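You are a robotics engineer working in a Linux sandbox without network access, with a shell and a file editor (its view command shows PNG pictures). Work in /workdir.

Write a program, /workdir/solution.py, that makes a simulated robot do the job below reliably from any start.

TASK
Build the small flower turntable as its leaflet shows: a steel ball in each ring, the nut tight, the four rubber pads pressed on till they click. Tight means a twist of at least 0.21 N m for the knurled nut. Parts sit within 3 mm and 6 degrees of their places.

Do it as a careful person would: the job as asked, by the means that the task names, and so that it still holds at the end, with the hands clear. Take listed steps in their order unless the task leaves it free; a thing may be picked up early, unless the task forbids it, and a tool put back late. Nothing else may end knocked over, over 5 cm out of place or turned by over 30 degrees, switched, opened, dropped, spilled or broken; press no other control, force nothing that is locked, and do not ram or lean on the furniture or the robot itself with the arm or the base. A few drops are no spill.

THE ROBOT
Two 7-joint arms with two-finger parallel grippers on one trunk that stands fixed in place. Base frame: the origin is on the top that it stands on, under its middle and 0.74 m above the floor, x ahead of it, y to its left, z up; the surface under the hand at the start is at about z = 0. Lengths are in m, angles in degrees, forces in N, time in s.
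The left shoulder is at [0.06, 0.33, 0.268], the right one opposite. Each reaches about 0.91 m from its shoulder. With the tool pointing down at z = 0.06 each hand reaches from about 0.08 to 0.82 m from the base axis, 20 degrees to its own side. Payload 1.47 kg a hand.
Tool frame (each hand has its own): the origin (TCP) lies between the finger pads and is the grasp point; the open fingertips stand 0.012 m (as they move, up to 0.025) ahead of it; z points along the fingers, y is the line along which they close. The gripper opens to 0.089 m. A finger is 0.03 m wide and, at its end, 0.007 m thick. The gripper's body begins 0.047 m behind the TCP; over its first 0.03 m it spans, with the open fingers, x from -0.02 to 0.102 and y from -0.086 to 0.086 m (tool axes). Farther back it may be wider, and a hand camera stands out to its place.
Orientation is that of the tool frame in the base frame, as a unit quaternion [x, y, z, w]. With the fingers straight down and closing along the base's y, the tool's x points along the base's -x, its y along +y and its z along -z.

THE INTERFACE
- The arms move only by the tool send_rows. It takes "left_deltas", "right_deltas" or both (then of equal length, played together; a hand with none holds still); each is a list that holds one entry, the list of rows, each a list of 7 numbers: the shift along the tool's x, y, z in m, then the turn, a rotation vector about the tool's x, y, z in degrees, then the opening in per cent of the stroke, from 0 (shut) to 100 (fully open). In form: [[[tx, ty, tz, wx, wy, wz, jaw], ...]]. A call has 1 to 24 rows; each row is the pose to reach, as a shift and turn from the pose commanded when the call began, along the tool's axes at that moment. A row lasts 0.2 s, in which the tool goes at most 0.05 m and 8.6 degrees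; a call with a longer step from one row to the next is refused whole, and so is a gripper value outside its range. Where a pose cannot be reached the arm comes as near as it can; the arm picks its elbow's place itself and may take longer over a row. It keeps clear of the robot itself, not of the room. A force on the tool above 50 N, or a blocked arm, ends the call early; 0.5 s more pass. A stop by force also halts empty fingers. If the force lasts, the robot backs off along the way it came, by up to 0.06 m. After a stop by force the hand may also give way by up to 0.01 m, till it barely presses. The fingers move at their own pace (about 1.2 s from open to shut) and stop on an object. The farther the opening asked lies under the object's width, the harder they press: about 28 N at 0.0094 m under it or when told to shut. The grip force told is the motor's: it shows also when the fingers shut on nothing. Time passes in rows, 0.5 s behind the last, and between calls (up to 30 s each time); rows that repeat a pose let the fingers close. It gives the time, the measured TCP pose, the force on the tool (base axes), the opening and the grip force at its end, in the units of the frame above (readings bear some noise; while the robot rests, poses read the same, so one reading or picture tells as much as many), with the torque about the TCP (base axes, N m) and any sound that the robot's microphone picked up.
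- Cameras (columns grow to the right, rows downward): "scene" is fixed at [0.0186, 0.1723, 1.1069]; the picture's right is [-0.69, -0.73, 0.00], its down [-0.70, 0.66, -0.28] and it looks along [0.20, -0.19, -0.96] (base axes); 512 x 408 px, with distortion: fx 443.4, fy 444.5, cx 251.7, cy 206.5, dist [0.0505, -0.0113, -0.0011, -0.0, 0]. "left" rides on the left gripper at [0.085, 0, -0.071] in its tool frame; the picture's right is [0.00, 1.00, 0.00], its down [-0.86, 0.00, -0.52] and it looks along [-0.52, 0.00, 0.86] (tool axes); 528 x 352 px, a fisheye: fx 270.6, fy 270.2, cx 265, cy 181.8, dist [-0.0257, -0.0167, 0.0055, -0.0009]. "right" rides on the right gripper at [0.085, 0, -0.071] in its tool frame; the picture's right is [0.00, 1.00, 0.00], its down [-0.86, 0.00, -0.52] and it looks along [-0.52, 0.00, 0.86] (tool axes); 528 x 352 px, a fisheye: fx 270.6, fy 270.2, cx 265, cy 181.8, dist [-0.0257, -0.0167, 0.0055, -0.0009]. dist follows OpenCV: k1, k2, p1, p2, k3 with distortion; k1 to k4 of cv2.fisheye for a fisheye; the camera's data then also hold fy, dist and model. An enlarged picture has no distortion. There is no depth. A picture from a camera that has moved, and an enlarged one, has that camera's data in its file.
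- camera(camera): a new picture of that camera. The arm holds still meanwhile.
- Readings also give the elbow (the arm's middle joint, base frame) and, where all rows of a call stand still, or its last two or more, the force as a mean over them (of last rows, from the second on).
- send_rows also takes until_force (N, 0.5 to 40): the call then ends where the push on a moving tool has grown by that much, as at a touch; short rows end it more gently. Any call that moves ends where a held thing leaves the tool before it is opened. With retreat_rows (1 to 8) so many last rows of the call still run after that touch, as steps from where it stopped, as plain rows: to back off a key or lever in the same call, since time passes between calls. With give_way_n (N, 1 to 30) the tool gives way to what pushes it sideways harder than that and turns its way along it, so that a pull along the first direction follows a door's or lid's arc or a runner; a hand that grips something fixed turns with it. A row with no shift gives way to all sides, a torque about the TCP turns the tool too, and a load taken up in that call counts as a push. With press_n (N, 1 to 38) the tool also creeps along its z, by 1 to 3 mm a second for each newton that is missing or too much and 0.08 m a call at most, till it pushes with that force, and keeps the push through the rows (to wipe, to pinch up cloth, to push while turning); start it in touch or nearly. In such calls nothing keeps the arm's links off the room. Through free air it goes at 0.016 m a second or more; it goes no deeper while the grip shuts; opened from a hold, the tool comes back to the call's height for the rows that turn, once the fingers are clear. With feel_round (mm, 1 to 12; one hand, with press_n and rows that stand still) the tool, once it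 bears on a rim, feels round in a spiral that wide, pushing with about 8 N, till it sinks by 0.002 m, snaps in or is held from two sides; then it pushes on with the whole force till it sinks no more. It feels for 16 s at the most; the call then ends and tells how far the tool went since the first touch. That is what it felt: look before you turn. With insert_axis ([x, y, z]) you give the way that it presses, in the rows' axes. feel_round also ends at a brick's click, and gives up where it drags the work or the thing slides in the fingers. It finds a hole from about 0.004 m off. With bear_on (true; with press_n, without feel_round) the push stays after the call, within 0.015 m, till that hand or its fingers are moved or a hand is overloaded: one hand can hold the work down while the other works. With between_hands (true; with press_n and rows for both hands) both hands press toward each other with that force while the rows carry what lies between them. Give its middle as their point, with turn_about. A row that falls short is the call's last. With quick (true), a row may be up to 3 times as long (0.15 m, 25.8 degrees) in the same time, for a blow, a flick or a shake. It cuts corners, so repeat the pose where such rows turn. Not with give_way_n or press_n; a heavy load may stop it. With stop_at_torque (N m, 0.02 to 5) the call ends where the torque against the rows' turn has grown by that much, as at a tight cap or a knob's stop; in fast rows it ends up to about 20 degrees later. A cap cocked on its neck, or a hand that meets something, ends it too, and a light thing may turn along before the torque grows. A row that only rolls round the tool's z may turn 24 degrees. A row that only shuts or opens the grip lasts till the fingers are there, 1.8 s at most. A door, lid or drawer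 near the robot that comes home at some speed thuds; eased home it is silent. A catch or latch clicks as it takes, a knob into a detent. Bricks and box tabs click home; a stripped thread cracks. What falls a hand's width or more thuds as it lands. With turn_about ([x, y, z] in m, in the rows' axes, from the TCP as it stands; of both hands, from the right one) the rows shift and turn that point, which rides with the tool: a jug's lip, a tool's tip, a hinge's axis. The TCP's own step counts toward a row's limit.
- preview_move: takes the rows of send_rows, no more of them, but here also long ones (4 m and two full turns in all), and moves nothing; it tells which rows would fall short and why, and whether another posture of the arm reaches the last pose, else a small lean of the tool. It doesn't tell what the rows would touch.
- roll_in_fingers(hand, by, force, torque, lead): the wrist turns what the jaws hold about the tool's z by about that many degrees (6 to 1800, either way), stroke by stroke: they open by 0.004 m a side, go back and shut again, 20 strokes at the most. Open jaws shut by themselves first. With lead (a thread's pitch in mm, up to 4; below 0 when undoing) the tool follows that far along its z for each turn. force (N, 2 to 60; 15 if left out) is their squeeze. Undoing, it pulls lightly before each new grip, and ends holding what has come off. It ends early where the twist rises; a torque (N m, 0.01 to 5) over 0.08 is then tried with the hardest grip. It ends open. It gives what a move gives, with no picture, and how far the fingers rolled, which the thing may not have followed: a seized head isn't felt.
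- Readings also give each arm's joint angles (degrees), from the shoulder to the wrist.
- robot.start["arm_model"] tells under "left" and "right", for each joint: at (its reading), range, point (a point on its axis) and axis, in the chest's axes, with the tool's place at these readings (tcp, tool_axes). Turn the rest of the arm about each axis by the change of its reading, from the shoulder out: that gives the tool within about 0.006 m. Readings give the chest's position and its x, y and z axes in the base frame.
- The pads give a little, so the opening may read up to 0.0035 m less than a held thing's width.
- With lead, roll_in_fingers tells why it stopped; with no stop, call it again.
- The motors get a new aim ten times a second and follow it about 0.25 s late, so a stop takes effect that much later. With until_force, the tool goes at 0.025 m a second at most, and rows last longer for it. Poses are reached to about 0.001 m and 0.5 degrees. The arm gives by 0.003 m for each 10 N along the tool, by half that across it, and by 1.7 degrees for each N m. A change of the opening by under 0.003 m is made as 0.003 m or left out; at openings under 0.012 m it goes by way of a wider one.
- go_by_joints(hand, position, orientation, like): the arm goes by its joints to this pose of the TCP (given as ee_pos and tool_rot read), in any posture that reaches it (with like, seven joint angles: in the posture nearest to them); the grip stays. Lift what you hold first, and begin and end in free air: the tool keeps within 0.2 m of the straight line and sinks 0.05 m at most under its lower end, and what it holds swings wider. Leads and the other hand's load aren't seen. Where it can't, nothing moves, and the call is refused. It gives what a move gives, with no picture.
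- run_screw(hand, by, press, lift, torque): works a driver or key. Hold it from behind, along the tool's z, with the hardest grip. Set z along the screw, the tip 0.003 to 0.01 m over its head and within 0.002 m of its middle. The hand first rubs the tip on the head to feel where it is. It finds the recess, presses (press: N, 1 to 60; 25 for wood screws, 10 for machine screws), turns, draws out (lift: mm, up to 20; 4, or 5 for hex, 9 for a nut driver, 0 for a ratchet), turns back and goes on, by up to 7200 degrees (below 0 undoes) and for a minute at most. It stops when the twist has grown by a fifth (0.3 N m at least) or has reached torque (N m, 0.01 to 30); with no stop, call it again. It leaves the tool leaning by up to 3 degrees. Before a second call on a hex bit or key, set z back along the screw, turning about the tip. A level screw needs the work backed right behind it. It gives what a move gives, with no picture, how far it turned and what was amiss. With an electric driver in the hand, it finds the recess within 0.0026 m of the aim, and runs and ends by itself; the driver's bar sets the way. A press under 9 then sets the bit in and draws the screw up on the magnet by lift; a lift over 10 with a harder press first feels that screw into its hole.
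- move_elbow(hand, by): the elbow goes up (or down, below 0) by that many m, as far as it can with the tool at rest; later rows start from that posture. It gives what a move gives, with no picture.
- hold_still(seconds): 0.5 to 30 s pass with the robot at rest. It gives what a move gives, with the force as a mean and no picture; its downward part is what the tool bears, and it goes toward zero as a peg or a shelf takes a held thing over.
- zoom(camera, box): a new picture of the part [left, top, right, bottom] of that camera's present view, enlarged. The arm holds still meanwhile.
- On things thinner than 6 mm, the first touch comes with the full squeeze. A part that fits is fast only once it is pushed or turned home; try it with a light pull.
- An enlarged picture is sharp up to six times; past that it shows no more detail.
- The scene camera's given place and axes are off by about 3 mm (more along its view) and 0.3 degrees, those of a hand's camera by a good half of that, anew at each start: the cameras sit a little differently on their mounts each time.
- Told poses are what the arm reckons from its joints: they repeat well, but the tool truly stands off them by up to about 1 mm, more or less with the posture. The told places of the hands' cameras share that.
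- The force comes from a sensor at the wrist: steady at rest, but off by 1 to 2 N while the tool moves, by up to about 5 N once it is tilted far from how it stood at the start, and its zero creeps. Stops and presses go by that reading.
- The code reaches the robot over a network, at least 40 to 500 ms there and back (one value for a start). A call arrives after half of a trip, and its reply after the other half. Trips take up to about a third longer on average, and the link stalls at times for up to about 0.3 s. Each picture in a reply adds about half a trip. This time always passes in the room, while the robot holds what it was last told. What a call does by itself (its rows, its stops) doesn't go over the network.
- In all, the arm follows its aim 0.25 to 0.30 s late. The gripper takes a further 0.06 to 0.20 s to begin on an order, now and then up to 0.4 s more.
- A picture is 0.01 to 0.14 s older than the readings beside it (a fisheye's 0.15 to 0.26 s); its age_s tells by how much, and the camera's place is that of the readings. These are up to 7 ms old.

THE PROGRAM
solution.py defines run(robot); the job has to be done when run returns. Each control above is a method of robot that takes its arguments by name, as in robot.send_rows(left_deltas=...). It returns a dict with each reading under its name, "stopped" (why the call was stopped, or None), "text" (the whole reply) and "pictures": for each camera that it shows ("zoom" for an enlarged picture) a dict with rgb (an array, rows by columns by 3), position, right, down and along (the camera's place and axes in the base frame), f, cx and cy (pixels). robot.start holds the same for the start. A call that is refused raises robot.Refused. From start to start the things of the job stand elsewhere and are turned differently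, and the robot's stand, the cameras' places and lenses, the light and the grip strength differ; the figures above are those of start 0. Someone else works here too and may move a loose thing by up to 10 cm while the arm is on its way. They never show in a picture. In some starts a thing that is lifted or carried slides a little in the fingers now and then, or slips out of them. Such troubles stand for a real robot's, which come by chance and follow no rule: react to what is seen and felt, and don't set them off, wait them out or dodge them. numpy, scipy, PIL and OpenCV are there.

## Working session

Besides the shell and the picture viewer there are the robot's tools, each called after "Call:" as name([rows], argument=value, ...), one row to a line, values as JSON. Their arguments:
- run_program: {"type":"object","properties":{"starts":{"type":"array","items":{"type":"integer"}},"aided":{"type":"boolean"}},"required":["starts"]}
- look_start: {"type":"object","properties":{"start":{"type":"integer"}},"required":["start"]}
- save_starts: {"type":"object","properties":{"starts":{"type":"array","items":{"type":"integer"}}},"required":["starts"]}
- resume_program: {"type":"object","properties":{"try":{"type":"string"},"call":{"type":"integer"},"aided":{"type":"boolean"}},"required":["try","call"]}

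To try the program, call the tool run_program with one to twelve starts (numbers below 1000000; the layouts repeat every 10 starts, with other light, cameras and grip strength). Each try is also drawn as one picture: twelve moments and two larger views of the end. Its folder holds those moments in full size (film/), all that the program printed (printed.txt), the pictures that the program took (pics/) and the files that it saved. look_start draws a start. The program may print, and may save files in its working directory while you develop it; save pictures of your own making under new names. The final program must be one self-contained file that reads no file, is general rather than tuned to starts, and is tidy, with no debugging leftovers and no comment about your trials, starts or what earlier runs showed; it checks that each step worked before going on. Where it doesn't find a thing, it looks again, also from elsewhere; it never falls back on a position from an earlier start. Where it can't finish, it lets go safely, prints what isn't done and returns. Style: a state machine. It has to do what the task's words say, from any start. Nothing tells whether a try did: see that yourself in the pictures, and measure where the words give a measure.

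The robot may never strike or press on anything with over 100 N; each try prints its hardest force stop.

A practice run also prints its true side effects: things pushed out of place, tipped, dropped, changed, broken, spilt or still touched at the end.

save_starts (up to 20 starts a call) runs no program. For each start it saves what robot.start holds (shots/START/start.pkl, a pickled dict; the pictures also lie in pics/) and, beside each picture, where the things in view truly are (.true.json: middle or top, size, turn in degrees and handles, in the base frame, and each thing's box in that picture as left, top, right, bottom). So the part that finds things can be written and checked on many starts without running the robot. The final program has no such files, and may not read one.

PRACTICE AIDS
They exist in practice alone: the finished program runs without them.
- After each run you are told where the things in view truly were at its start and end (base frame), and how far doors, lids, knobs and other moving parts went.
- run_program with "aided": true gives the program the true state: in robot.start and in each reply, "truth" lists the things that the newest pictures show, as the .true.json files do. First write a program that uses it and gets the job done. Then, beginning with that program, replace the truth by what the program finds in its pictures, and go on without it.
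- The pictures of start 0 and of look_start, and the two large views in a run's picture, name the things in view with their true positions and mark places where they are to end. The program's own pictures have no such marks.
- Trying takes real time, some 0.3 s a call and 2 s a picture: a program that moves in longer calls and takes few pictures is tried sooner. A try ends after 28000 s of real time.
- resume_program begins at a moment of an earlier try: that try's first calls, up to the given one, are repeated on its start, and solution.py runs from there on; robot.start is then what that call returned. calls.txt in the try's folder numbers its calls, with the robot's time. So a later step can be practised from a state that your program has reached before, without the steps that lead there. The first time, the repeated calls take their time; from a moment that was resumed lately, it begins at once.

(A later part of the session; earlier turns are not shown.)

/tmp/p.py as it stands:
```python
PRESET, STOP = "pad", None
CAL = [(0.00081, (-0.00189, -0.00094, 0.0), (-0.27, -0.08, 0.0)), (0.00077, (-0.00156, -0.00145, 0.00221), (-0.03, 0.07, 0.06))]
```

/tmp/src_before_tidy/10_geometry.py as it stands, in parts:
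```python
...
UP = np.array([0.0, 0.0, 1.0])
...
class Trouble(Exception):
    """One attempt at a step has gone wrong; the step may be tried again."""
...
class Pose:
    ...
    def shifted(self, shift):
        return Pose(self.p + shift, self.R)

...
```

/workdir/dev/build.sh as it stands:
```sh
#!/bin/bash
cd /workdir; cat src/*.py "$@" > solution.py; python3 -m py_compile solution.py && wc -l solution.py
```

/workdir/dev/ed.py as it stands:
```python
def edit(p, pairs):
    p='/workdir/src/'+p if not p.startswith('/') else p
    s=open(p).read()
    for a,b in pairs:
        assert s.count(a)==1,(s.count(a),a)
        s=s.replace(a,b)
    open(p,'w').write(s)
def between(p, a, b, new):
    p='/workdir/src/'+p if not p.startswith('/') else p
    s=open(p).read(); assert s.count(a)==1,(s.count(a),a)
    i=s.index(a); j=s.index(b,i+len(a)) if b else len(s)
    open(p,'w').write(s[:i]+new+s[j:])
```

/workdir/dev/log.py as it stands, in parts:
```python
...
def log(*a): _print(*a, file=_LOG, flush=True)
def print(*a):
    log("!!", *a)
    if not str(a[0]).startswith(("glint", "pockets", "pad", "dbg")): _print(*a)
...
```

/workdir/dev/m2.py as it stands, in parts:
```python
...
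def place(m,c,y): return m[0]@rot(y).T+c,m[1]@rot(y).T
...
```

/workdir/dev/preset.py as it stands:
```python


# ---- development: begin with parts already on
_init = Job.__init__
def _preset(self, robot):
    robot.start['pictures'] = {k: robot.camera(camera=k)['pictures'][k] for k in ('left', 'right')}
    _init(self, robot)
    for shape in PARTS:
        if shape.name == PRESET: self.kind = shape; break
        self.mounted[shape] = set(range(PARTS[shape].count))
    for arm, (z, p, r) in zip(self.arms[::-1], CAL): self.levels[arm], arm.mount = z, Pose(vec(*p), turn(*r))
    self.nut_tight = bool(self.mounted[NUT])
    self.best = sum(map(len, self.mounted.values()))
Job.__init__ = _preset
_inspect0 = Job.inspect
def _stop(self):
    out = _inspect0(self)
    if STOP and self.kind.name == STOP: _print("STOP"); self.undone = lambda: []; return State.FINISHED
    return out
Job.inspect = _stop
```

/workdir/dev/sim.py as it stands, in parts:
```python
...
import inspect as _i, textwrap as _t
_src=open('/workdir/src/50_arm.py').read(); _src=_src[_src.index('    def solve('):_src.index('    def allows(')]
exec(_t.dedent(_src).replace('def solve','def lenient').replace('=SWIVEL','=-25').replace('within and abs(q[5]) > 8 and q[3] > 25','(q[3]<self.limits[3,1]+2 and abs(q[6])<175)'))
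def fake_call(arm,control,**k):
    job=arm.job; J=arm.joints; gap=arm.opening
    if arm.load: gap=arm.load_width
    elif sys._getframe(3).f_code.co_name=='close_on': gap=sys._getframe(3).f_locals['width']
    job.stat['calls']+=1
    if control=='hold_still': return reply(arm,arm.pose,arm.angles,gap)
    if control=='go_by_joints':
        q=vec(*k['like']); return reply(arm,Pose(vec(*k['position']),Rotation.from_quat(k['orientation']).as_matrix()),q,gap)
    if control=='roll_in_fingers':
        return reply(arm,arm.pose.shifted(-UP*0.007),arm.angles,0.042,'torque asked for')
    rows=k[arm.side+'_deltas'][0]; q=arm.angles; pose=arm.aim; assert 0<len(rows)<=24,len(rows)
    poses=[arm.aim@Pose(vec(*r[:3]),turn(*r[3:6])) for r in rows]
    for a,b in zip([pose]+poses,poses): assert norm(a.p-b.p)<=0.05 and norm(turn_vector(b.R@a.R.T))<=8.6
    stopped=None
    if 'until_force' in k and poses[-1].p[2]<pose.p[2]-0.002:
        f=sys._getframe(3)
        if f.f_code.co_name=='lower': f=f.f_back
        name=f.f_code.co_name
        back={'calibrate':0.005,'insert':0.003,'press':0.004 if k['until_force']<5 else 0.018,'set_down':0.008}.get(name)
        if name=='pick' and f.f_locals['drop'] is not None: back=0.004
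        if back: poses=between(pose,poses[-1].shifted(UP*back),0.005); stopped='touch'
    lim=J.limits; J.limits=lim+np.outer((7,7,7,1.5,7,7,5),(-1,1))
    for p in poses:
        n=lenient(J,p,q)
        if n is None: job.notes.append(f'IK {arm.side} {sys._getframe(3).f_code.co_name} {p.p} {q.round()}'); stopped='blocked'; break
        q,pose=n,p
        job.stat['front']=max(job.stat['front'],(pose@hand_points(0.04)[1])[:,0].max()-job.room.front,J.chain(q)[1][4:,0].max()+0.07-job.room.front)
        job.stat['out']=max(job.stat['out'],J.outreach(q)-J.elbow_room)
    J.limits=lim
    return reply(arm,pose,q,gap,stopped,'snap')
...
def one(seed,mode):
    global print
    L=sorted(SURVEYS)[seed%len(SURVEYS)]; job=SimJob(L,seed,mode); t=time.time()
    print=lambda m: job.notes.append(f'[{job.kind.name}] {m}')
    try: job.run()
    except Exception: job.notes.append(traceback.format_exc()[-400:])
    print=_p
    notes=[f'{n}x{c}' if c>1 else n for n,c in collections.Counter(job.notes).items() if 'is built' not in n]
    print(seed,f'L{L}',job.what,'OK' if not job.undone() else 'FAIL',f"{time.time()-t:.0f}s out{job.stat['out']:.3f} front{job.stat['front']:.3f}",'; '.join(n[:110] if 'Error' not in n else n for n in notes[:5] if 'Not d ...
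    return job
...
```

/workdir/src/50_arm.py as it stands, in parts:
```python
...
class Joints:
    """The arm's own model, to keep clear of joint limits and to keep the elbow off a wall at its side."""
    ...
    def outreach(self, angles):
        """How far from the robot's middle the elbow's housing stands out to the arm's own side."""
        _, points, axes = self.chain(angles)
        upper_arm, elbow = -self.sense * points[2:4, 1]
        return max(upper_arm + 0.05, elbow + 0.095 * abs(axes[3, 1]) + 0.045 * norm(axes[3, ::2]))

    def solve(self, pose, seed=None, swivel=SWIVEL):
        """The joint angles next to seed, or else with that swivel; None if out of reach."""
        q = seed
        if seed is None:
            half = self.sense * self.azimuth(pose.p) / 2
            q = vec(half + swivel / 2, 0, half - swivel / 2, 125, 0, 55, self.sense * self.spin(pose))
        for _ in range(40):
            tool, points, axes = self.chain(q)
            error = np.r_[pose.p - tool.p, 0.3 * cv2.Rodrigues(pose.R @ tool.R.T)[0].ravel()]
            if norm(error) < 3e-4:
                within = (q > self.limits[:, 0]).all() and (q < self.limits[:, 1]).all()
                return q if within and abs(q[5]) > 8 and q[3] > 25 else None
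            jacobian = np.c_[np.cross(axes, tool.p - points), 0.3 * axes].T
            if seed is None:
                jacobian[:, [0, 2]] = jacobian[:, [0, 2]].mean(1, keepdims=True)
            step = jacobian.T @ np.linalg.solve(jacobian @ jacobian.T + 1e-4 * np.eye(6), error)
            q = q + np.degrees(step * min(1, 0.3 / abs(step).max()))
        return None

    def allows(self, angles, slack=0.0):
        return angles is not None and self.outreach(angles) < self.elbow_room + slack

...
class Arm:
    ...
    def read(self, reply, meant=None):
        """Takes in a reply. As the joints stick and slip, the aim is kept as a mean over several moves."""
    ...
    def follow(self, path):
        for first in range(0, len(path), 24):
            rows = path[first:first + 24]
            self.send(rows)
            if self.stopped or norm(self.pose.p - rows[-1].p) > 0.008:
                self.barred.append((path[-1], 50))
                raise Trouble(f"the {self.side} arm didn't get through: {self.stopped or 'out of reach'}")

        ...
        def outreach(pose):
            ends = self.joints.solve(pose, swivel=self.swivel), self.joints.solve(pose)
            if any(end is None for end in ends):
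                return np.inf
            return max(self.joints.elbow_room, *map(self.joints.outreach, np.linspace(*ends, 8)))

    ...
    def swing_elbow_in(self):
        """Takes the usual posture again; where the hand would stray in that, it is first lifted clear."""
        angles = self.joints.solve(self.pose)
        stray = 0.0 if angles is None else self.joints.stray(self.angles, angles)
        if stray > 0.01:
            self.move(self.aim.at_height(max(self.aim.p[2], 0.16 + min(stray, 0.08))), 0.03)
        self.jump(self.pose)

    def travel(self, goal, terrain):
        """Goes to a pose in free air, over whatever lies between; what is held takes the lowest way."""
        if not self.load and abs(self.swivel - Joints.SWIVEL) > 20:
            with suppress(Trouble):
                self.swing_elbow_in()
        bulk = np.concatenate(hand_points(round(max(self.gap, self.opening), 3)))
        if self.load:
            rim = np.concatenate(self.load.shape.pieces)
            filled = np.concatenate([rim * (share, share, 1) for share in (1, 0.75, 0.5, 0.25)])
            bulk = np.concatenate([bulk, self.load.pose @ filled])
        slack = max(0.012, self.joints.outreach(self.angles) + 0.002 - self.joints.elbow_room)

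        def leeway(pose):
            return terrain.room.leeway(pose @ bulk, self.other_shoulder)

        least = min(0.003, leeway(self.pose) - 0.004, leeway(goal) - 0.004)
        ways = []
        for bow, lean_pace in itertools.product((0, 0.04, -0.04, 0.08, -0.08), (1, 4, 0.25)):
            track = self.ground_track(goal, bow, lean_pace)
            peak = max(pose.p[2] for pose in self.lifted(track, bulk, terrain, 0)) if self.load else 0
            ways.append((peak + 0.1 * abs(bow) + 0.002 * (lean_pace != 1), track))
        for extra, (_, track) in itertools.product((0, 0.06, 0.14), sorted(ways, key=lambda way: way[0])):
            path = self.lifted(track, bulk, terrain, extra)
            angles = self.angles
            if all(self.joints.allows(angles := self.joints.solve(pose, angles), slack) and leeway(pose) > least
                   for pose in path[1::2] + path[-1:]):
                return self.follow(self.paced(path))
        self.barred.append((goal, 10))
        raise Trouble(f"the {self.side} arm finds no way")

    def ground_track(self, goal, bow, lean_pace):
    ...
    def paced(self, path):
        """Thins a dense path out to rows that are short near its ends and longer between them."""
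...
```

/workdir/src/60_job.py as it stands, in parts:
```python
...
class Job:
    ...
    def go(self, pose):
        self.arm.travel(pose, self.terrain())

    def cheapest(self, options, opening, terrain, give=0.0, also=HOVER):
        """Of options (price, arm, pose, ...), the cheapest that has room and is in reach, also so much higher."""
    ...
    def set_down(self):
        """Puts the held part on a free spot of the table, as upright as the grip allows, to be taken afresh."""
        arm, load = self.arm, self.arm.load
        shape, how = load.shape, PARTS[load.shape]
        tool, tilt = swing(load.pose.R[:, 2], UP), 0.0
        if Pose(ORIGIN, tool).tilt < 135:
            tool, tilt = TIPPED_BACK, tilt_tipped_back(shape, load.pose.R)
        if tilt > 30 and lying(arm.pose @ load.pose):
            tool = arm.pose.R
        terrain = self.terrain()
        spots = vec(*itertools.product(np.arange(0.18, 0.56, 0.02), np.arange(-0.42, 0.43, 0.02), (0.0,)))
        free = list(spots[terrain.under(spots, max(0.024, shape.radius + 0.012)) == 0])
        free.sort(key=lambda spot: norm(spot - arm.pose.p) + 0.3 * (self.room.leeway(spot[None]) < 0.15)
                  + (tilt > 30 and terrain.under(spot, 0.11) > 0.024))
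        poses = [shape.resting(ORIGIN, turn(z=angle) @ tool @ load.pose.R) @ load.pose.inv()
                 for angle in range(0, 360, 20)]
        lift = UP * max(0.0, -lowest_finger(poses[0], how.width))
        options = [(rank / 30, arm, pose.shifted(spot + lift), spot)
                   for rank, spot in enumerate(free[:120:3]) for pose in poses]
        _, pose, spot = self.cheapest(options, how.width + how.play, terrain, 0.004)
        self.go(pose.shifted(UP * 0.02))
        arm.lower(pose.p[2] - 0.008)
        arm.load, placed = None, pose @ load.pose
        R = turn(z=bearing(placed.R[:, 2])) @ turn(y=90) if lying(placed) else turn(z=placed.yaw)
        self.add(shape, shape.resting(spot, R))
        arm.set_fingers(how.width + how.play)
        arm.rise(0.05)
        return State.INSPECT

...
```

```bash
cd /workdir; python3 - <<'P'
exec(open('dev/ed.py').read())
edit('50_arm.py',[
('''                return q if within and abs(q[5]) > 8 and q[3] > 25 else None
''','''                return q if within and q[3] > 25 and (seed is not None or q[5] > 8) else None
'''),
('''        """Goes to a pose in free air, over whatever lies between; what is held takes the lowest way."""
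        if not self.load and abs(self.swivel - Joints.SWIVEL) > 20:
            with suppress(Trouble):
                self.swing_elbow_in()
''','''        """Goes to a pose in free air."""
        if not self.load and abs(self.swivel - Joints.SWIVEL) > 20:
            with suppress(Trouble):
                self.swing_elbow_in()
        path = self.route(goal, terrain)
        if not path:
            raise Trouble(f"the {self.side} arm finds no way")
        self.follow(self.paced(path))

    def route(self, goal, terrain):
        """A path over whatever lies between the hand and the goal, or None; what is held takes the lowest way."""
'''),
('''                return self.follow(self.paced(path))
        self.barred.append((goal, 10))
        raise Trouble(f"the {self.side} arm finds no way")
''','''                return path
        self.barred.append((goal, 10))
        return None
'''),
])
edit('60_job.py',[
('''        _, pose, spot = self.cheapest(options, how.width + how.play, terrain, 0.004)
        self.go(''','''        for _ in range(8):
            _, pose, spot = self.cheapest(options, how.width + how.play, terrain, 0.004)
            if arm.route(pose.shifted(UP * 0.02), terrain):
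                break
        self.go('''),
])
edit('/workdir/dev/sim.py',[("'within and abs(q[5]) > 8 and q[3] > 25'","'within and q[3] > 25 and (seed is not None or q[5] > 8)'")])
P
(python3 dev/sim.py 0 10 flip > /tmp/s1.txt 2>&1 &  python3 dev/sim.py 10 20 flip > /tmp/s2.txt 2>&1; wait); cat /tmp/s1.txt /tmp/s2.txt | grep -v "^  " | cut -c1-420
```

```text
0 L0  bush[0.39 0.39]L nut[ 0.39 -0.16]F pad[ 0.33 -0.3 ]L OK 17s out0.002 front-0.097 slide ball block -0.079>-0.051; [ball] APPROACH: the right arm finds no way.; slide disc -0.016>0.013
1 L1  bush[0.38 0.41]L nut[ 0.39 -0.13]L pad[ 0.35 -0.3 ]F OK 17s out-0.065 front-0.099 slide disc -0.047>0.009
2 L2  bush[ 0.52 -0.34]L nut[ 0.48 -0.26]F pad[0.45 0.07]F OK 14s out-0.043 front-0.081 
3 L3  bush[0.48 0.41]L nut[ 0.41 -0.01]L pad[0.49 0.34]F OK 18s out0.018 front-0.041 [cage] APPROACH: the right arm finds no way.; slide disc -0.058>0.009
4 L4  bush[ 0.59 -0.35]L nut[0.23 0.34]L pad[0.32 0.42]L OK 15s out-0.056 front-0.104 
5 L5  bush[0.51 0.28]L nut[0.59 0.36]L pad[0.18 0.06]F OK 14s out-0.048 front-0.110 
6 L6  bush[ 0.39 -0.12]L nut[ 0.53 -0.41]L pad[ 0.5  -0.38]F OK 14s out-0.079 front-0.072 
7 L7  bush[0.43 0.36]L nut[ 0.25 -0.16]L pad[0.51 0.12]L OK 14s out-0.059 front-0.102 slide cage -0.057>0.017
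8 L8  bush[ 0.35 -0.1 ]L nut[0.42 0.11]L pad[ 0.3  -0.34]F OK 20s out0.000 front-0.132 [disc] APPROACH: the right arm finds no way.x2; slide disc -0.007>0.010; [pad] APPROACH: the right arm finds no way.
9 L9  bush[0.47 0.38]L nut[ 0.56 -0.4 ]F pad[0.52 0.44]L OK 14s out0.005 front-0.071 [cage] APPROACH: the right arm finds no way.
10 L0  bush[ 0.58 -0.24]L nut[0.58 0.3 ]F pad[0.49 0.3 ]L OK 14s out-0.003 front-0.029 slide ball block -0.079>-0.039; slide disc -0.016>0.013
11 L1  bush[ 0.42 -0.4 ]L nut[ 0.57 -0.36]F pad[0.38 0.16]F OK 16s out0.004 front-0.072 slide disc -0.047>0.009
12 L2  bush[0.26 0.4 ]L nut[ 0.54 -0.42]L pad[0.58 0.38]L FAIL 1s out-0.085 front-0.341 Traceback (most recent call last):
AttributeError: 'FakePicture' object has no attribute 'top_view'

13 L3  bush[0.54 0.32]L nut[ 0.52 -0.35]F pad[ 0.37 -0.2 ]L OK 17s out0.000 front-0.095 [cage] APPROACH: the right arm finds no way.; slide disc -0.058>0.009
14 L4  bush[0.47 0.33]L nut[0.4  0.24]L pad[ 0.54 -0.28]F OK 16s out-0.078 front-0.088 
15 L5  bush[ 0.47 -0.12]L nut[ 0.57 -0.4 ]L pad[0.25 0.04]L OK 15s out-0.072 front-0.071 
16 L6  bush[0.54 0.32]L nut[ 0.46 -0.29]L pad[0.59 0.16]F OK 16s out-0.059 front-0.065 
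17 L7  bush[ 0.48 -0.41]L nut[ 0.42 -0.35]L pad[0.17 0.07]L OK 13s out-0.055 front-0.160 slide cage -0.057>0.012
18 L8  bush[ 0.28 -0.35]L nut[0.4  0.14]L pad[0.55 0.41]F OK 16s out-0.025 front-0.055 [disc] APPROACH: the right arm finds no way.x2; slide disc -0.007>0.010; [pad] INSPECT: the left arm finds no way.x2
19 L9  bush[0.34 0.39]L nut[ 0.39 -0.15]L pad[ 0.35 -0.06]L OK 14s out-0.004 front-0.107 [cage] APPROACH: the right arm finds no way.
```

```bash
cd /workdir; dev/build.sh dev/log.py dev/preset.py /tmp/p.py; awk 'length>120' src/*.py
```

```text
1968 solution.py
```

Call:
resume_program(try="044_start59", call=402)

```text
start 59: the program ran to its end; ended at 1267 s after 191 calls; force stops 0; side effects: none; picture: runs/054_start59/film.png
truly, at the start (base frame, m): green spindle base middle [0.247, 0.072, 0.035], turned -91.0 degrees; brass bush middle [0.385, -0.069, 0.015], turned -122.0 degrees; ball cage middle [0.149, -0.12, 0.005], turned -96.0 degrees; steel ball middle [0.306, -0.273, 0.019], turned -127.0 degrees; steel ball middle [0.34, -0.298, 0.019], turned -127.0 degrees; steel ball middle [0.373, -0.323, 0.019], turned -127.0 degrees; steel ball middle [0.407, -0.348, 0.019], turned -127.0 degrees; steel ball middle [0.281, -0.306, 0.019], turned -127.0 degrees; steel ball middle [0.315, -0.332, 0.019], turned -127.0 degrees; steel ball middle [0.348, -0.357, 0.019], turned -127.0 degrees; steel ball middle [0.382, -0.382, 0.019], turned -127.0 degrees; plywood disc middle [0.248, 0.289, 0.012], turned -93.0 degrees; thick washer middle [0.339, -0.114, 0.004], turned -80.0 degrees; knurled nut middle [0.428, -0.181, 0.006], turned -93.0 degrees; rubber pad middle [0.408, 0.205, 0.013], turned -67.0 degrees; rubber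 pad middle [0.439, 0.28, 0.013], turned -116.0 degrees
truly, at the end (base frame, m): green spindle base middle [0.246, 0.071, 0.035], turned -91.0 degrees; ball cage middle [0.246, 0.072, 0.025], turned -105.0 degrees; plywood disc middle [0.245, 0.072, 0.047], turned -150.0 degrees; thick washer middle [0.246, 0.072, 0.053], turned 74.0 degrees; knurled nut middle [0.246, 0.071, 0.063], turned -71.0 degrees; rubber pad middle [0.309, 0.055, 0.061], turned -97.0 degrees; rubber pad middle [0.181, 0.089, 0.061], turned 179.0 degrees; rubber pad middle [0.262, 0.135, 0.061], turned -150.0 degrees; rubber pad middle [0.228, 0.008, 0.061], turned -43.0 degrees; potted bay middle [0.294, -0.547, 0.253], turned 0.0 degrees; bay pot middle [0.3, -0.558, 0.138], turned 0.0 degrees
INSPECT: the right arm didn't get through: stopped in row 2 (right hand): the arm was blocked (forearm on something outside); the commanded pose is now the measured one.
The turntable is built.
```

```bash
cd /workdir; grep -v "score 0.[0-4]" runs/054_start59/log.txt | sed -n '/== calibrate/,/== mount/p' | cut -c1-190 | head -90
```

```text
== calibrate pad t=912.7
== inspect pad t=912.7
   936.7 l send_ n=15  p=[244.8  70.7 211.9] gap=88.8 F=[-0.8, 0.3, 1.2] sw=-33 q4,7=[146, -120] out=0.414  
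    fit#1 disc score 1.00 at [245.35  70.85  36.75] moved [-0.65  0.85 -0.06] yaw 30.7 tilt 0.0
== approach pad t=936.7
   940.6 l send_ n=10  p=[330.4 198.2  92.5] gap=36.0 F=[-1.5, 0.0, 1.0] sw=-53 q4,7=[160, -112] out=0.384  
    fit#6 pad score 1.00 at [329.17 199.44   2.48] moved [-0.83 -0.66  2.48] yaw 0.0 tilt 0.0
    fit#7 pad score 1.00 at [328.82 198.74  25.61] moved [-0.36 -0.7  -1.88] yaw 0.0 tilt 180.0
== approach pad t=940.6
   942.7 l go_by n=0  p=[330.7 198.1  92.5] gap=36.0 F=[-0.9, 0.0, 1.1] sw=-24 q4,7=[161, -105] out=0.414  
   948.3 l send_ n=24  p=[329.8 199.4 112.7] gap=36.0 F=[-0.9, 0.1, 0.8] sw=-69 q4,7=[147, -14] out=0.384  
   951.9 l send_ n=14  p=[328.9 198.8  96.1] gap=36.0 F=[-1.1, -0.1, 0.8] sw=-73 q4,7=[145, 22] out=0.403  
    fit#8 pad score 0.99 at [329.06 198.97  25.35] moved [0.24 0.23 0.35] yaw 0.0 tilt 180.0
    fit#9 pad score 0.94 at [328.38 198.72   2.11] moved [-0.67 -0.24  1.76] yaw 0.0 tilt 0.0
== pick pad t=951.9
   953.7 l send_ n=3  p=[329.4 199.1  56.5] gap=36.0 F=[-1.1, 0.4, 1.1] sw=-73 q4,7=[147, 25] out=0.424  
   957.7 l send_ n=17 {'until_force': 3.0} p=[329.9 199.   28.3] gap=36.0 F=[-1.1, -0.2, 1.9] sw=-71 q4,7=[147, 28] out=0.439 stopped in row 17 (left hand): TOUCH; the commanded pose now lie
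   958.7 l send_ n=1  p=[329.5 199.6  37. ] gap=36.0 F=[-0.9, 0.3, 1.0] sw=-71 q4,7=[147, 27] out=0.434  
   960.8 l send_ n=1  p=[329.3 198.9  36.7] gap=22.1 F=[-0.9, 0.2, 1.2] sw=-71 q4,7=[147, 27] out=0.435  
   961.9 l send_ n=2  p=[329.3 198.5  52.9] gap=22.1 F=[-1.2, 0.0, 0.8] sw=-72 q4,7=[147, 26] out=0.425  
== set_down pad t=961.9
   969.1 l send_ n=24  p=[ 393.8 -188.1   56.7] gap=21.6 F=[-1.0, 0.4, 0.6] sw=1 q4,7=[115, 134] out=0.272  
   970.3 l send_ n=2  p=[ 377.9 -212.2   46.5] gap=21.6 F=[-1.0, 0.5, 1.1] sw=4 q4,7=[112, 134] out=0.258  
   973.8 l send_ n=15 {'until_force': 3.0} p=[ 377.3 -212.6   26. ] gap=21.6 F=[-1.3, 0.6, 1.9] sw=6 q4,7=[111, 135] out=0.248 stopped in row 14 (left hand): TOUCH; the commanded pose now li
   975.1 l send_ n=1  p=[ 378.2 -212.7   26.2] gap=35.5 F=[-1.1, 0.4, 1.1] sw=6 q4,7=[110, 135] out=0.248  
   976.9 l send_ n=5  p=[ 377.4 -211.6   75.5] gap=35.5 F=[-1.1, 0.3, 0.7] sw=1 q4,7=[113, 131] out=0.271  
== inspect pad t=976.9
   978.2 l go_by n=0  p=[ 377.4 -211.4   75.2] gap=35.5 F=[-1.1, 0.4, 1.0] sw=-23 q4,7=[114, 128] out=0.288  
   982.0 l send_ n=15  p=[244.8  71.7 210.2] gap=35.5 F=[-0.9, 0.2, 1.1] sw=-191 q4,7=[144, 74] out=0.582  
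    fit#10 disc score 0.98 at [245.83  71.43  36.89] moved [0.48 0.58 0.08] yaw 30.8 tilt 0.0
== approach pad t=982.0
   984.0 l send_ n=1  p=[244.8  71.4 240.1] gap=35.5 F=[-1.3, 0.0, 0.8] sw=-194 q4,7=[141, 74] out=0.583  
   986.9 l go_by n=0  p=[244.8  71.6 240.6] gap=35.5 F=[-0.8, 0.2, 0.9] sw=-24 q4,7=[143, 18] out=0.429  
   992.5 l send_ n=24  p=[389.6 227.7 108.6] gap=35.5 F=[-1.3, 0.1, 0.9] sw=-90 q4,7=[151, 95] out=0.357  
   995.1 l send_ n=9  p=[438.8 278.5  93.1] gap=35.5 F=[-0.8, 0.1, 1.0] sw=-121 q4,7=[145, 131] out=0.394  
    fit#15 pad score 1.00 at [439.01 279.82   0.46] moved [0.31 0.12 0.46] yaw 0.0 tilt 0.0
    fit#16 pad score 0.60 at [438.69 280.18  23.27] moved [-0.32  0.36 -2.19] yaw 0.0 tilt 180.0
== pick pad t=995.1
   996.9 l send_ n=3  p=[439.7 280.5  52.9] gap=35.5 F=[-0.8, 0.3, 1.0] sw=-125 q4,7=[147, 148] out=0.460  
   997.9 l send_ n=1  p=[438.2 280.   52.8] gap=35.5 F=[-0.9, 0.1, 1.0] sw=-126 q4,7=[147, 147] out=0.458  
   998.8 l send_ n=1  p=[438.4 280.1  52.9] gap=35.5 F=[-0.9, 0.2, 1.1] sw=-126 q4,7=[147, 147] out=0.458  
  1002.9 l send_ n=17 {'until_force': 3.0} p=[439.3 279.8  24.6] gap=35.5 F=[-0.7, 0.5, 1.6] sw=-104 q4,7=[146, 158] out=0.487 stopped in row 16 (left hand): TOUCH; the commanded pose now li
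  1003.8 l send_ n=1  p=[439.  280.2  32.7] gap=35.5 F=[-1.0, 0.3, 0.8] sw=-110 q4,7=[146, 155] out=0.480  
  1005.9 l send_ n=1  p=[439.  280.1  32.5] gap=21.6 F=[-0.9, 0.3, 0.6] sw=-110 q4,7=[146, 155] out=0.480  
  1007.0 l send_ n=2  p=[438.8 279.8  49.4] gap=21.6 F=[-0.9, 0.6, 0.6] sw=-120 q4,7=[147, 149] out=0.462  
== mount pad t=1007.0
== calibrate pad t=1139.3
== inspect pad t=1139.3
  1140.2 r send_ n=1  p=[412.5 -76.6 370.7] gap=35.5 F=[0.4, 0.9, -0.1] sw=84 q4,7=[165, 6] out=0.554  
  1141.4 r go_by n=0  p=[411.3 -74.6 367.8] gap=35.5 F=[0.3, 0.6, 0.1] sw=81 q4,7=[165, 5] out=0.552 stopped (right hand): the arm was blocked (forearm on something outside); the commanded p
  1145.0 r send_ n=14  p=[245.4  72.  211.2] gap=35.5 F=[0.2, -0.4, -0.3] sw=-101 q4,7=[123, 55] out=0.322  
    fit#58 disc score 0.97 at [243.68  72.28  36.7 ] moved [-0.49  0.04 -0.07] yaw 30.6 tilt 0.0
    fit#59 pad score 1.00 at [259.83 136.64  47.56] moved [-0.23  0.42 -1.21] yaw 0.0 tilt 0.0
    fit#60 pad score 1.00 at [179.23  88.83  48.03] moved [-0.51  0.17 -0.74] yaw 0.0 tilt 0.0
== approach pad t=1145.0
  1147.0 r send_ n=1  p=[245.1  72.  210.9] gap=35.5 F=[0.2, -0.3, -0.1] sw=-100 q4,7=[123, 55] out=0.322  
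  1148.8 r go_by n=0  p=[244.7  71.8 210.8] gap=35.5 F=[-0.1, -0.3, -0.2] sw=-23 q4,7=[125, 77] out=0.391  
  1152.6 r send_ n=15  p=[ 330.1 -220.5  399.4] gap=35.5 F=[0.0, -0.1, 0.0] sw=-8 q4,7=[119, 72] out=0.432  
  1156.8 r go_by n=0  p=[ 300.3 -329.8  520.4] gap=35.5 F=[0.0, -0.4, -0.1] sw=-21 q4,7=[95, -96] out=0.398  
== inspect pad t=1156.8
  1160.7 l send_ n=15  p=[243.6  72.2 210.7] gap=40.0 F=[-1.2, 0.9, 0.7] sw=-25 q4,7=[146, -116] out=0.427  
    fit#63 disc score 1.00 at [244.55  71.7   36.44] moved [ 0.87 -0.59 -0.37] yaw 31.0 tilt 0.0
    fit#64 pad score 1.00 at [261.11 136.29  47.37] moved [ 0.54  0.57 -1.44] yaw 0.0 tilt 0.0
    fit#65 pad score 1.00 at [180.62  88.14  46.8 ] moved [ 0.1   0.43 -2.01] yaw 0.0 tilt 0.0
== approach pad t=1160.7
  1164.9 l send_ n=12  p=[407.4 203.   91.8] gap=36.0 F=[-0.8, 0.9, 1.0] sw=-50 q4,7=[148, -105] out=0.408  
    fit#68 pad score 1.00 at [407.45 204.94   0.43] moved [0.25 0.24 0.43] yaw 0.0 tilt 0.0
    fit#69 pad score 0.60 at [407.21 204.52  23.24] moved [-0.24 -0.42 -2.19] yaw 0.0 tilt 180.0
== pick pad t=1164.9
  1166.7 l send_ n=3  p=[406.8 205.   52.9] gap=36.0 F=[-1.1, 0.4, 0.9] sw=-51 q4,7=[150, -100] out=0.418  
  1167.6 l send_ n=1  p=[406.7 205.1  52.7] gap=36.0 F=[-1.0, 0.5, 1.0] sw=-51 q4,7=[150, -100] out=0.418  
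  1168.6 l send_ n=1  p=[407.8 205.2  52.8] gap=36.0 F=[-1.0, 0.8, 0.8] sw=-51 q4,7=[150, -98] out=0.419  
  1172.5 l send_ n=17 {'until_force': 3.0} p=[407.7 205.2  24.3] gap=36.0 F=[-0.9, 0.4, 1.3] sw=-48 q4,7=[150, -92] out=0.428 stopped in row 16 (left hand): TOUCH; the commanded pose now lie
  1173.5 l send_ n=1  p=[407.2 204.9  33.2] gap=36.0 F=[-1.2, 0.7, 0.7] sw=-50 q4,7=[150, -95] out=0.425  
  1175.6 l send_ n=1  p=[407.1 204.9  33.2] gap=21.6 F=[-1.1, 0.6, 0.7] sw=-50 q4,7=[150, -95] out=0.425  
  1176.7 l send_ n=2  p=[407.  204.8  49.2] gap=21.6 F=[-1.1, 0.7, 0.8] sw=-52 q4,7=[150, -99] out=0.420  
== mount pad t=1176.7
```

```bash
cd /workdir; grep -v "score 0.[0-4]" runs/054_start59/log.txt | awk '/^ +1[01][0-9][0-9]\.[0-9] /{t=$1} t>1040 && t<1146' | cut -c1-230 | head -90
```

```text
  1041.1 l send_ n=7  p=[244.7  69.9 210.5] gap=40.0 F=[-0.6, 0.1, 1.0] sw=-43 q4,7=[145, 102] out=0.396  
    fit#28 disc score 0.95 at [244.45  72.55  36.77] moved [ 0.18  0.72 -0.04] yaw 33.4 tilt 0.0
    fit#30 pad score 1.00 at [179.18  85.08  47.17] moved [-0.61 -0.68 -1.64] yaw 0.0 tilt 0.0
== approach pad t=1041.1
  1046.0 l send_ n=15  p=[424.5 342.7  93. ] gap=36.0 F=[-0.9, 0.5, 0.7] sw=-89 q4,7=[149, 120] out=0.398  
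    fit#33 pad score 1.00 at [428.4  343.65   0.17] moved [0.3  0.25 0.17] yaw 0.0 tilt 0.0
    fit#34 pad score 0.60 at [428.06 344.    22.97] moved [-0.34  0.35 -2.2 ] yaw 0.0 tilt 180.0
== pick pad t=1046.0
  1047.8 l send_ n=3  p=[429.  344.2  52.6] gap=36.0 F=[-0.9, 0.6, 1.0] sw=-92 q4,7=[150, 130] out=0.434  
  1048.8 l send_ n=1  p=[428.7 344.   52.5] gap=36.0 F=[-1.0, 0.5, 1.1] sw=-92 q4,7=[150, 130] out=0.434  
  1052.9 l send_ n=17 {'until_force': 3.0} p=[428.6 344.2  24.5] gap=36.0 F=[-0.9, 0.6, 1.7] sw=-86 q4,7=[150, 138] out=0.464 stopped in row 17 (left hand): TOUCH; the commanded pose now lies on the row's line, as fa 
  1053.8 l send_ n=1  p=[427.7 344.2  33.2] gap=36.0 F=[-0.7, 0.4, 0.8] sw=-89 q4,7=[150, 134] out=0.455  
  1055.9 l send_ n=1  p=[427.9 344.3  33.2] gap=21.6 F=[-0.8, 0.4, 0.8] sw=-89 q4,7=[150, 134] out=0.455  
  1057.1 l send_ n=2  p=[427.8 343.7  48.9] gap=21.6 F=[-0.9, 0.6, 0.6] sw=-91 q4,7=[150, 130] out=0.437  
== mount pad t=1057.1
  1061.2 l send_ n=16  p=[257.8 137.  122.2] gap=21.6 F=[-1.0, 0.2, 0.7] sw=-44 q4,7=[162, 102] out=0.395  
  1062.1 l send_ n=1  p=[258.4 138.4 122.1] gap=21.6 F=[-1.0, 0.3, 0.9] sw=-44 q4,7=[162, 102] out=0.395  
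  1063.1 l send_ n=1  p=[258.4 138.4 122.2] gap=21.6 F=[-0.9, 0.3, 1.0] sw=-44 q4,7=[162, 102] out=0.395  
  1064.1 l send_ n=1  p=[258.4 138.4 122.2] gap=21.6 F=[-0.9, 0.5, 0.9] sw=-44 q4,7=[162, 102] out=0.395  
    fit#35 pad score 0.53 at [257.5  137.84  89.5 ] moved [-0.79  0.25 -0.06] yaw -44.9 tilt 0.1
    fit#36 pad score 0.53 at [258.31 137.32  88.95] moved [ 0.02 -0.28  1.39] yaw -44.9 tilt 0.1
    fit#40 pin score 0.79 at [258.06 137.26  59.81] moved [0.4  0.04 0.  ] yaw 0.0 tilt 0.0
  1065.9 l send_ n=2  p=[258.7 137.6  95.5] gap=23.2 F=[-0.9, 0.5, 1.1] sw=-48 q4,7=[164, 102] out=0.388  
  1068.4 l send_ n=9 {'until_force': 4.0} p=[258.9 137.7  82.4] gap=23.6 F=[-0.8, -0.1, 2.1] sw=-51 q4,7=[164, 102] out=0.384 stopped in row 9 (left hand): TOUCH; the commanded pose now lies on the row's line, as far 
  1069.6 l hold_ n=0  p=[258.9 137.7  82.4] gap=23.6 F=[-0.7, -0.3, 2.1] sw=-51 q4,7=[164, 102] out=0.384  
  1071.0 l send_ n=1  p=[258.9 137.7  82.4] gap=31.6 F=[-0.8, 0.2, 1.0] sw=-51 q4,7=[164, 102] out=0.384  
  1072.6 l send_ n=4  p=[258.7 137.5 122.5] gap=31.6 F=[-0.9, 0.2, 0.8] sw=-43 q4,7=[162, 102] out=0.396  
== inspect pad t=1072.6
  1074.8 l send_ n=7  p=[244.1  71.7 210.3] gap=31.6 F=[-0.8, 0.7, 0.9] sw=-39 q4,7=[146, 103] out=0.404  
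    fit#41 disc score 0.95 at [244.28  72.26  36.99] moved [-0.17 -0.29  0.18] yaw 33.1 tilt 0.0
    fit#42 pad score 1.00 at [257.86 137.12  48.08] moved [-0.02  0.28 -0.73] yaw 0.0 tilt 0.0
    fit#43 pad score 1.00 at [179.12  85.2   47.36] moved [-0.58 -0.66 -1.45] yaw 0.0 tilt 0.0
== press pad t=1074.8
  1077.6 l send_ n=7  p=[257.9 137.5 112.5] gap=0.0 F=[-0.8, 0.2, 0.9] sw=-47 q4,7=[162, 107] out=0.390  
  1080.2 l send_ n=10 {'until_force': 3.0} p=[258.1 137.1  98.6] gap=0.0 F=[-0.6, 0.5, 1.9] sw=-49 q4,7=[163, 107] out=0.386 stopped in row 9 (left hand): TOUCH; the commanded pose now lies on the row's line, as far 
  1082.4 l send_ n=10 {'until_force': 22.0} p=[260.8 135.   97.3] gap=0.0 F=[-1.0, 0.5, 3.0] sw=-50 q4,7=[163, 107] out=0.385 stopped in row 7 (left hand): TOUCH; the commanded pose now lies on the row's line, as far snap
  1083.8 l send_ n=3  p=[260.1 135.1 127.3] gap=0.0 F=[-0.8, 0.4, 1.0] sw=-44 q4,7=[161, 107] out=0.394  
== inspect pad t=1083.8
  1086.0 l send_ n=7  p=[244.5  72.  210.8] gap=40.0 F=[-0.6, 0.3, 0.9] sw=-38 q4,7=[146, 104] out=0.405  
    fit#46 disc score 0.96 at [244.17  72.57  36.31] moved [-0.1   0.31 -0.5 ] yaw 31.0 tilt 0.0
    fit#47 pad score 1.00 at [260.12 136.38  47.28] moved [ 0.02 -0.23 -1.53] yaw 0.0 tilt 0.0
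    fit#48 pad score 1.00 at [179.65  88.07  47.09] moved [-0.48 -0.43 -1.72] yaw 0.0 tilt 0.0
== approach pad t=1086.0
  1089.7 l send_ n=11  p=[330.4 220.  400.2] gap=40.0 F=[-0.8, 0.7, 1.1] sw=-35 q4,7=[118, 113] out=0.382  
  1094.7 l go_by n=0  p=[299.9 330.6 519.8] gap=40.0 F=[-0.9, 0.5, 0.8] sw=-20 q4,7=[95, -96] out=0.399  
== inspect pad t=1094.7
  1099.0 r send_ n=17  p=[243.8  72.5 211.4] gap=88.8 F=[0.3, -0.3, -0.5] sw=-79 q4,7=[124, -96] out=0.370  
    fit#51 disc score 0.97 at [244.17  72.24  36.57] moved [-0.   -0.33 -0.2 ] yaw 30.6 tilt 0.0
    fit#52 pad score 1.00 at [261.06 136.23  47.48] moved [ 0.46  0.07 -1.29] yaw 0.0 tilt 0.0
    fit#53 pad score 1.00 at [180.28  88.54  47.78] moved [ 0.03 -0.13 -0.99] yaw 0.0 tilt 0.0
== approach pad t=1099.0
  1101.2 r go_by n=0  p=[243.9  72.3 211.3] gap=88.8 F=[0.1, -0.2, -0.1] sw=-26 q4,7=[125, -89] out=0.390  
  1106.8 r send_ n=24  p=[ 353.1 -120.6  102.2] gap=35.5 F=[0.0, -0.4, -1.4] sw=-34 q4,7=[135, -2] out=0.402  
  1110.4 r send_ n=14  p=[ 412.  -223.7   89.5] gap=35.5 F=[-0.4, -0.2, -0.8] sw=-31 q4,7=[130, 25] out=0.431  
    fit#56 pad score 1.00 at [ 381.62 -215.52   12.31] moved [-0.43 -0.74  0.31] yaw -16.2 tilt 90.0
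    fit#57 pad score 0.60 at [ 403.82 -221.99   13.01] moved [-1.82  0.5   0.7 ] yaw -16.2 tilt 90.0
== pick pad t=1110.4
  1112.2 r send_ n=3  p=[ 405.9 -222.3   55.1] gap=35.5 F=[-0.2, -0.4, -0.5] sw=-30 q4,7=[132, 23] out=0.433  
  1113.2 r send_ n=1  p=[ 405.9 -222.4   55.4] gap=35.5 F=[-0.2, -0.4, -0.6] sw=-30 q4,7=[132, 23] out=0.433  
  1117.1 r send_ n=16 {'until_force': 3.0} p=[ 406.  -223.    28.6] gap=35.5 F=[-0.3, -0.2, -0.1] sw=-29 q4,7=[132, 23] out=0.435 stopped in row 16 (right hand): TOUCH; the commanded pose now lies on the row's line, as f 
  1118.1 r send_ n=1  p=[ 405.6 -222.2   29.8] gap=35.5 F=[-0.2, -0.1, -0.8] sw=-29 q4,7=[132, 23] out=0.435  
  1120.2 r send_ n=1  p=[ 405.4 -222.2   29.8] gap=21.1 F=[-0.3, -0.2, -0.6] sw=-29 q4,7=[132, 23] out=0.435  
  1121.3 r send_ n=2  p=[ 405.2 -222.2   46.2] gap=21.1 F=[-0.1, -0.2, -0.8] sw=-29 q4,7=[132, 23] out=0.433  
== set_down pad t=1121.3
  1127.1 r send_ n=16  p=[ 386.1 -215.3   49.5] gap=21.1 F=[0.8, 0.3, -2.1] sw=156 q4,7=[164, 35] out=0.187  
  1130.5 r send_ n=15 {'until_force': 3.0} p=[ 386.2 -215.4   28.6] gap=21.1 F=[1.1, 0.2, -1.1] sw=146 q4,7=[163, 42] out=0.170 stopped in row 13 (right hand): TOUCH; the commanded pose now lies on the row's line, as f 
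  1131.8 r send_ n=1  p=[ 386.1 -215.4   28.6] gap=35.5 F=[1.0, 0.0, -1.7] sw=146 q4,7=[163, 42] out=0.170  
  1133.6 r send_ n=5  p=[ 385.8 -215.3   78.9] gap=35.5 F=[1.0, 0.3, -1.5] sw=172 q4,7=[164, 21] out=0.214  
== inspect pad t=1133.6
  1135.8 r send_ n=6  p=[ 386.  -214.6  239.9] gap=35.5 F=[1.1, 0.2, -1.7] sw=195 q4,7=[154, -37] out=0.458  
  1138.2 r go_by n=0  p=[416.7 -82.9 371.6] gap=35.5 F=[-0.2, 0.7, 0.6] sw=86 q4,7=[166, 7] out=0.555 stopped (right hand): the arm was blocked (forearm on something outside); the commanded po 
  1139.3 r send_ n=15  p=[412.5 -76.9 370.8] gap=35.5 F=[0.5, 0.9, 0.0] sw=84 q4,7=[165, 6] out=0.554 stopped in row 2 (right hand): the arm was blocked (forearm on something outside); the com 
!! INSPECT: the right arm didn't get through: stopped in row 2 (right hand): the arm was blocked (forearm on something outside); the commanded pose is now the measured one.
== recover pad t=1139.3
== calibrate pad t=1139.3
== inspect pad t=1139.3
  1140.2 r send_ n=1  p=[412.5 -76.6 370.7] gap=35.5 F=[0.4, 0.9, -0.1] sw=84 q4,7=[165, 6] out=0.554  
  1141.4 r go_by n=0  p=[411.3 -74.6 367.8] gap=35.5 F=[0.3, 0.6, 0.1] sw=81 q4,7=[165, 5] out=0.552 stopped (right hand): the arm was blocked (forearm on something outside); the commanded po 
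  1145.0 r send_ n=14  p=[245.4  72.  211.2] gap=35.5 F=[0.2, -0.4, -0.3] sw=-101 q4,7=[123, 55] out=0.322  
    fit#58 disc score 0.97 at [243.68  72.28  36.7 ] moved [-0.49  0.04 -0.07] yaw 30.6 tilt 0.0
    fit#59 pad score 1.00 at [259.83 136.64  47.56] moved [-0.23  0.42 -1.21] yaw 0.0 tilt 0.0
    fit#60 pad score 1.00 at [179.23  88.83  48.03] moved [-0.51  0.17 -0.74] yaw 0.0 tilt 0.0
== approach pad t=1145.0
```

```bash
cd /workdir; python3 - <<'P'
exec(open('dev/ed.py').read())
edit('50_arm.py',[
('''                return q if within and q[3] > 25 and (seed is not None or q[5] > 8) else None
''','''                return q if within and abs(q[5]) > 8 and q[3] > 25 else None
'''),
('''            angles = self.angles
            if all(self.joints.allows(angles := self.joints.solve(pose, angles), slack) and leeway(pose) > least
                   for pose in path[1::2] + path[-1:]):
''','''            angles = self.angles
            if all(self.joints.allows(angles := self.joints.solve(pose, angles), slack) and leeway(pose) > least
                   and self.joints.drift(angles) < most_drift for pose in path[1::2] + path[-1:]):
'''),
('''        slack = max(0.012, self.joints.outreach(self.angles) + 0.002 - self.joints.elbow_room)
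''','''        slack = max(0.012, self.joints.outreach(self.angles) + 0.002 - self.joints.elbow_room)
        most_drift = max(115, self.joints.drift(self.angles) + 15)
'''),
('''        if not self.load and abs(self.swivel - Joints.SWIVEL) > 20:
''','''        if not self.load and self.joints.drift(self.angles) > 20:
'''),
('''    def solve(self, pose''','''    def drift(self, angles):
        """How far the elbow has swung from its usual place."""
        return abs(angles[0] - angles[2] - self.SWIVEL)

    def solve(self, pose'''),
])
edit('/workdir/dev/sim.py',[("'within and q[3] > 25 and (seed is not None or q[5] > 8)'","'within and abs(q[5]) > 8 and q[3] > 25'"),
("        job.stat['out']=max(","        job.stat['drift']=max(job.stat['drift'],J.drift(q))\n        job.stat['out']=max("),
("front{job.stat['front']:.3f}","front{job.stat['front']:.3f} drift{job.stat['drift']:.0f}")])
P
cat > /tmp/t.py <<'P'
import re,glob,numpy as np
D=[]
for run in sorted(glob.glob('runs/04[03]_*')+glob.glob('runs/05[01]_*')):
    try: L=open(run+'/log.txt').read()
    except: continue
    L=L[L.index('== calibrate'):]
    sw=np.array([int(x) for x in re.findall(r'sw=(-?\d+)',L)]); D.append((run[5:],sw.min(),sw.max(),L.count('slipped'),L.count('no way'),L.count('== set_down')))
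print(*D,sep='\n')
P
python3 /tmp/t.py | tr -d "'()," | sed 's/np.int64//g' | paste - - -
(python3 dev/sim.py 0 10 flip > /tmp/s1.txt 2>&1 &  python3 dev/sim.py 10 20 flip > /tmp/s2.txt 2>&1; wait); cat /tmp/s1.txt /tmp/s2.txt | grep -v "^  " | cut -c1-420
```

```text
040_start40 -90 52 0 0 0	040_start41 -178 16 0 0 0	040_start42 -80 21 0 0 0
040_start43 -211 31 0 2 0	040_start44 -54 16 0 0 0	040_start45 -55 44 0 0 0
040_start46 -113 12 0 0 0	040_start47 -58 24 0 0 0	040_start48 -258 52 0 2 0
040_start49 -96 31 0 0 0	043_start50 -89 51 0 0 0	043_start51 -178 27 0 0 0
043_start52 -62 18 0 0 0	043_start53 -215 29 0 0 0	043_start54 -67 18 0 0 0
043_start55 -56 42 0 0 0	043_start56 -106 3 0 0 0	043_start57 -60 23 0 0 0
043_start58 -222 53 0 0 0	043_start59 -125 30 0 0 0	050_start60 -97 53 0 0 0
050_start61 -178 13 0 0 0	050_start62 -64 13 0 0 0	050_start63 -216 28 0 0 0
050_start64 -55 27 0 0 0	050_start65 -58 52 0 0 0	050_start66 -106 14 1 0 0
050_start68 -262 54 0 1 0	050_start69 -96 31 0 0 0	051_start70 -98 53 0 0 0
051_start71 -179 11 0 0 0	051_start72 -68 9 0 0 0	051_start73 -95 28 0 0 0
051_start74 -96 16 2 0 0	051_start75 -52 44 0 0 0	051_start76 -105 8 0 0 0
051_start77 -63 33 0 0 0	051_start78 -230 55 0 2 0	051_start79 -182 32 0 1 0
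0 L0  bush[0.39 0.39]L nut[ 0.39 -0.16]F pad[ 0.33 -0.3 ]L OK 23s out0.002 front-0.097 drift121 slide ball block -0.079>-0.051; [ball] APPROACH: the right arm finds no way.; slide disc -0.016>0.013; [pad] APPROACH: the left arm finds no way.
1 L1  bush[0.38 0.41]L nut[ 0.39 -0.13]L pad[ 0.35 -0.3 ]F OK 28s out-0.081 front-0.099 drift140 [bush] SET_DOWN: the left arm finds no way.; slide disc -0.047>0.009
2 L2  bush[ 0.52 -0.34]L nut[ 0.48 -0.26]F pad[0.45 0.07]F OK 16s out-0.043 front-0.081 drift116 
3 L3  bush[0.48 0.41]L nut[ 0.41 -0.01]L pad[0.49 0.34]F OK 19s out0.000 front-0.041 drift112 [cage] APPROACH: the right arm finds no way.; slide disc -0.058>0.009
4 L4  bush[ 0.59 -0.35]L nut[0.23 0.34]L pad[0.32 0.42]L OK 21s out-0.069 front-0.104 drift124 
5 L5  bush[0.51 0.28]L nut[0.59 0.36]L pad[0.18 0.06]F OK 15s out-0.048 front-0.110 drift96 
6 L6  bush[ 0.39 -0.12]L nut[ 0.53 -0.41]L pad[ 0.5  -0.38]F OK 16s out-0.079 front-0.072 drift92 
7 L7  bush[0.43 0.36]L nut[ 0.25 -0.16]L pad[0.51 0.12]L OK 21s out-0.071 front-0.089 drift113 slide cage -0.057>0.017
8 L8  bush[ 0.35 -0.1 ]L nut[0.42 0.11]L pad[ 0.3  -0.34]F OK 30s out0.000 front-0.132 drift112 [disc] APPROACH: the right arm finds no way.x2; slide disc -0.007>0.010; [nut] APPROACH: the left arm finds no way.; [pad] APPROACH: the right arm finds no way.; [pad] APPROACH: the left arm finds no way.x2
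9 L9  bush[0.47 0.38]L nut[ 0.56 -0.4 ]F pad[0.52 0.44]L OK 30s out0.005 front-0.071 drift96 [bush] APPROACH: the left arm finds no way.; [cage] APPROACH: the right arm finds no way.; [pad] APPROACH: the left arm finds no way.
10 L0  bush[ 0.58 -0.24]L nut[0.58 0.3 ]F pad[0.49 0.3 ]L OK 40s out-0.003 front-0.027 drift162 slide ball block -0.079>-0.039; slide disc -0.016>0.013; [nut] APPROACH: the left arm finds no way.x2; [nut] INSPECT: the left arm finds no way.; [pad] APPROACH: the left arm finds no way.x10
11 L1  bush[ 0.42 -0.4 ]L nut[ 0.57 -0.36]F pad[0.38 0.16]F OK 19s out0.004 front-0.072 drift100 slide disc -0.047>0.009
12 L2  bush[0.26 0.4 ]L nut[ 0.54 -0.42]L pad[0.58 0.38]L FAIL 2s out-0.085 front-0.341 drift45 Traceback (most recent call last):
AttributeError: 'FakePicture' object has no attribute 'top_view'

13 L3  bush[0.54 0.32]L nut[ 0.52 -0.35]F pad[ 0.37 -0.2 ]L OK 21s out0.000 front-0.038 drift115 [bush] APPROACH: the left arm finds no way.; [cage] APPROACH: the right arm finds no way.; slide disc -0.058>0.009
14 L4  bush[0.47 0.33]L nut[0.4  0.24]L pad[ 0.54 -0.28]F OK 22s out-0.063 front-0.088 drift89 
15 L5  bush[ 0.47 -0.12]L nut[ 0.57 -0.4 ]L pad[0.25 0.04]L OK 16s out-0.072 front-0.071 drift74 [pad] INSPECT: the right arm finds no way.
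16 L6  bush[0.54 0.32]L nut[ 0.46 -0.29]L pad[0.59 0.16]F OK 22s out-0.074 front-0.065 drift72 
17 L7  bush[ 0.48 -0.41]L nut[ 0.42 -0.35]L pad[0.17 0.07]L OK 16s out-0.055 front-0.160 drift76 slide cage -0.057>0.012
18 L8  bush[ 0.28 -0.35]L nut[0.4  0.14]L pad[0.55 0.41]F OK 26s out-0.028 front-0.055 drift88 [disc] APPROACH: the right arm finds no way.x2; slide disc -0.007>0.010; [pad] INSPECT: the left arm finds no way.x6; IK left withdraw [ 0.3759 -0.0831  0.2802] [ 56.  67.  62.  27. -89. 149. 140.]; [pad] APPROACH: the left arm finds no way.x2
19 L9  bush[0.34 0.39]L nut[ 0.39 -0.15]L pad[ 0.35 -0.06]L OK 23s out-0.004 front-0.107 drift147 [cage] APPROACH: the right arm finds no way.
```

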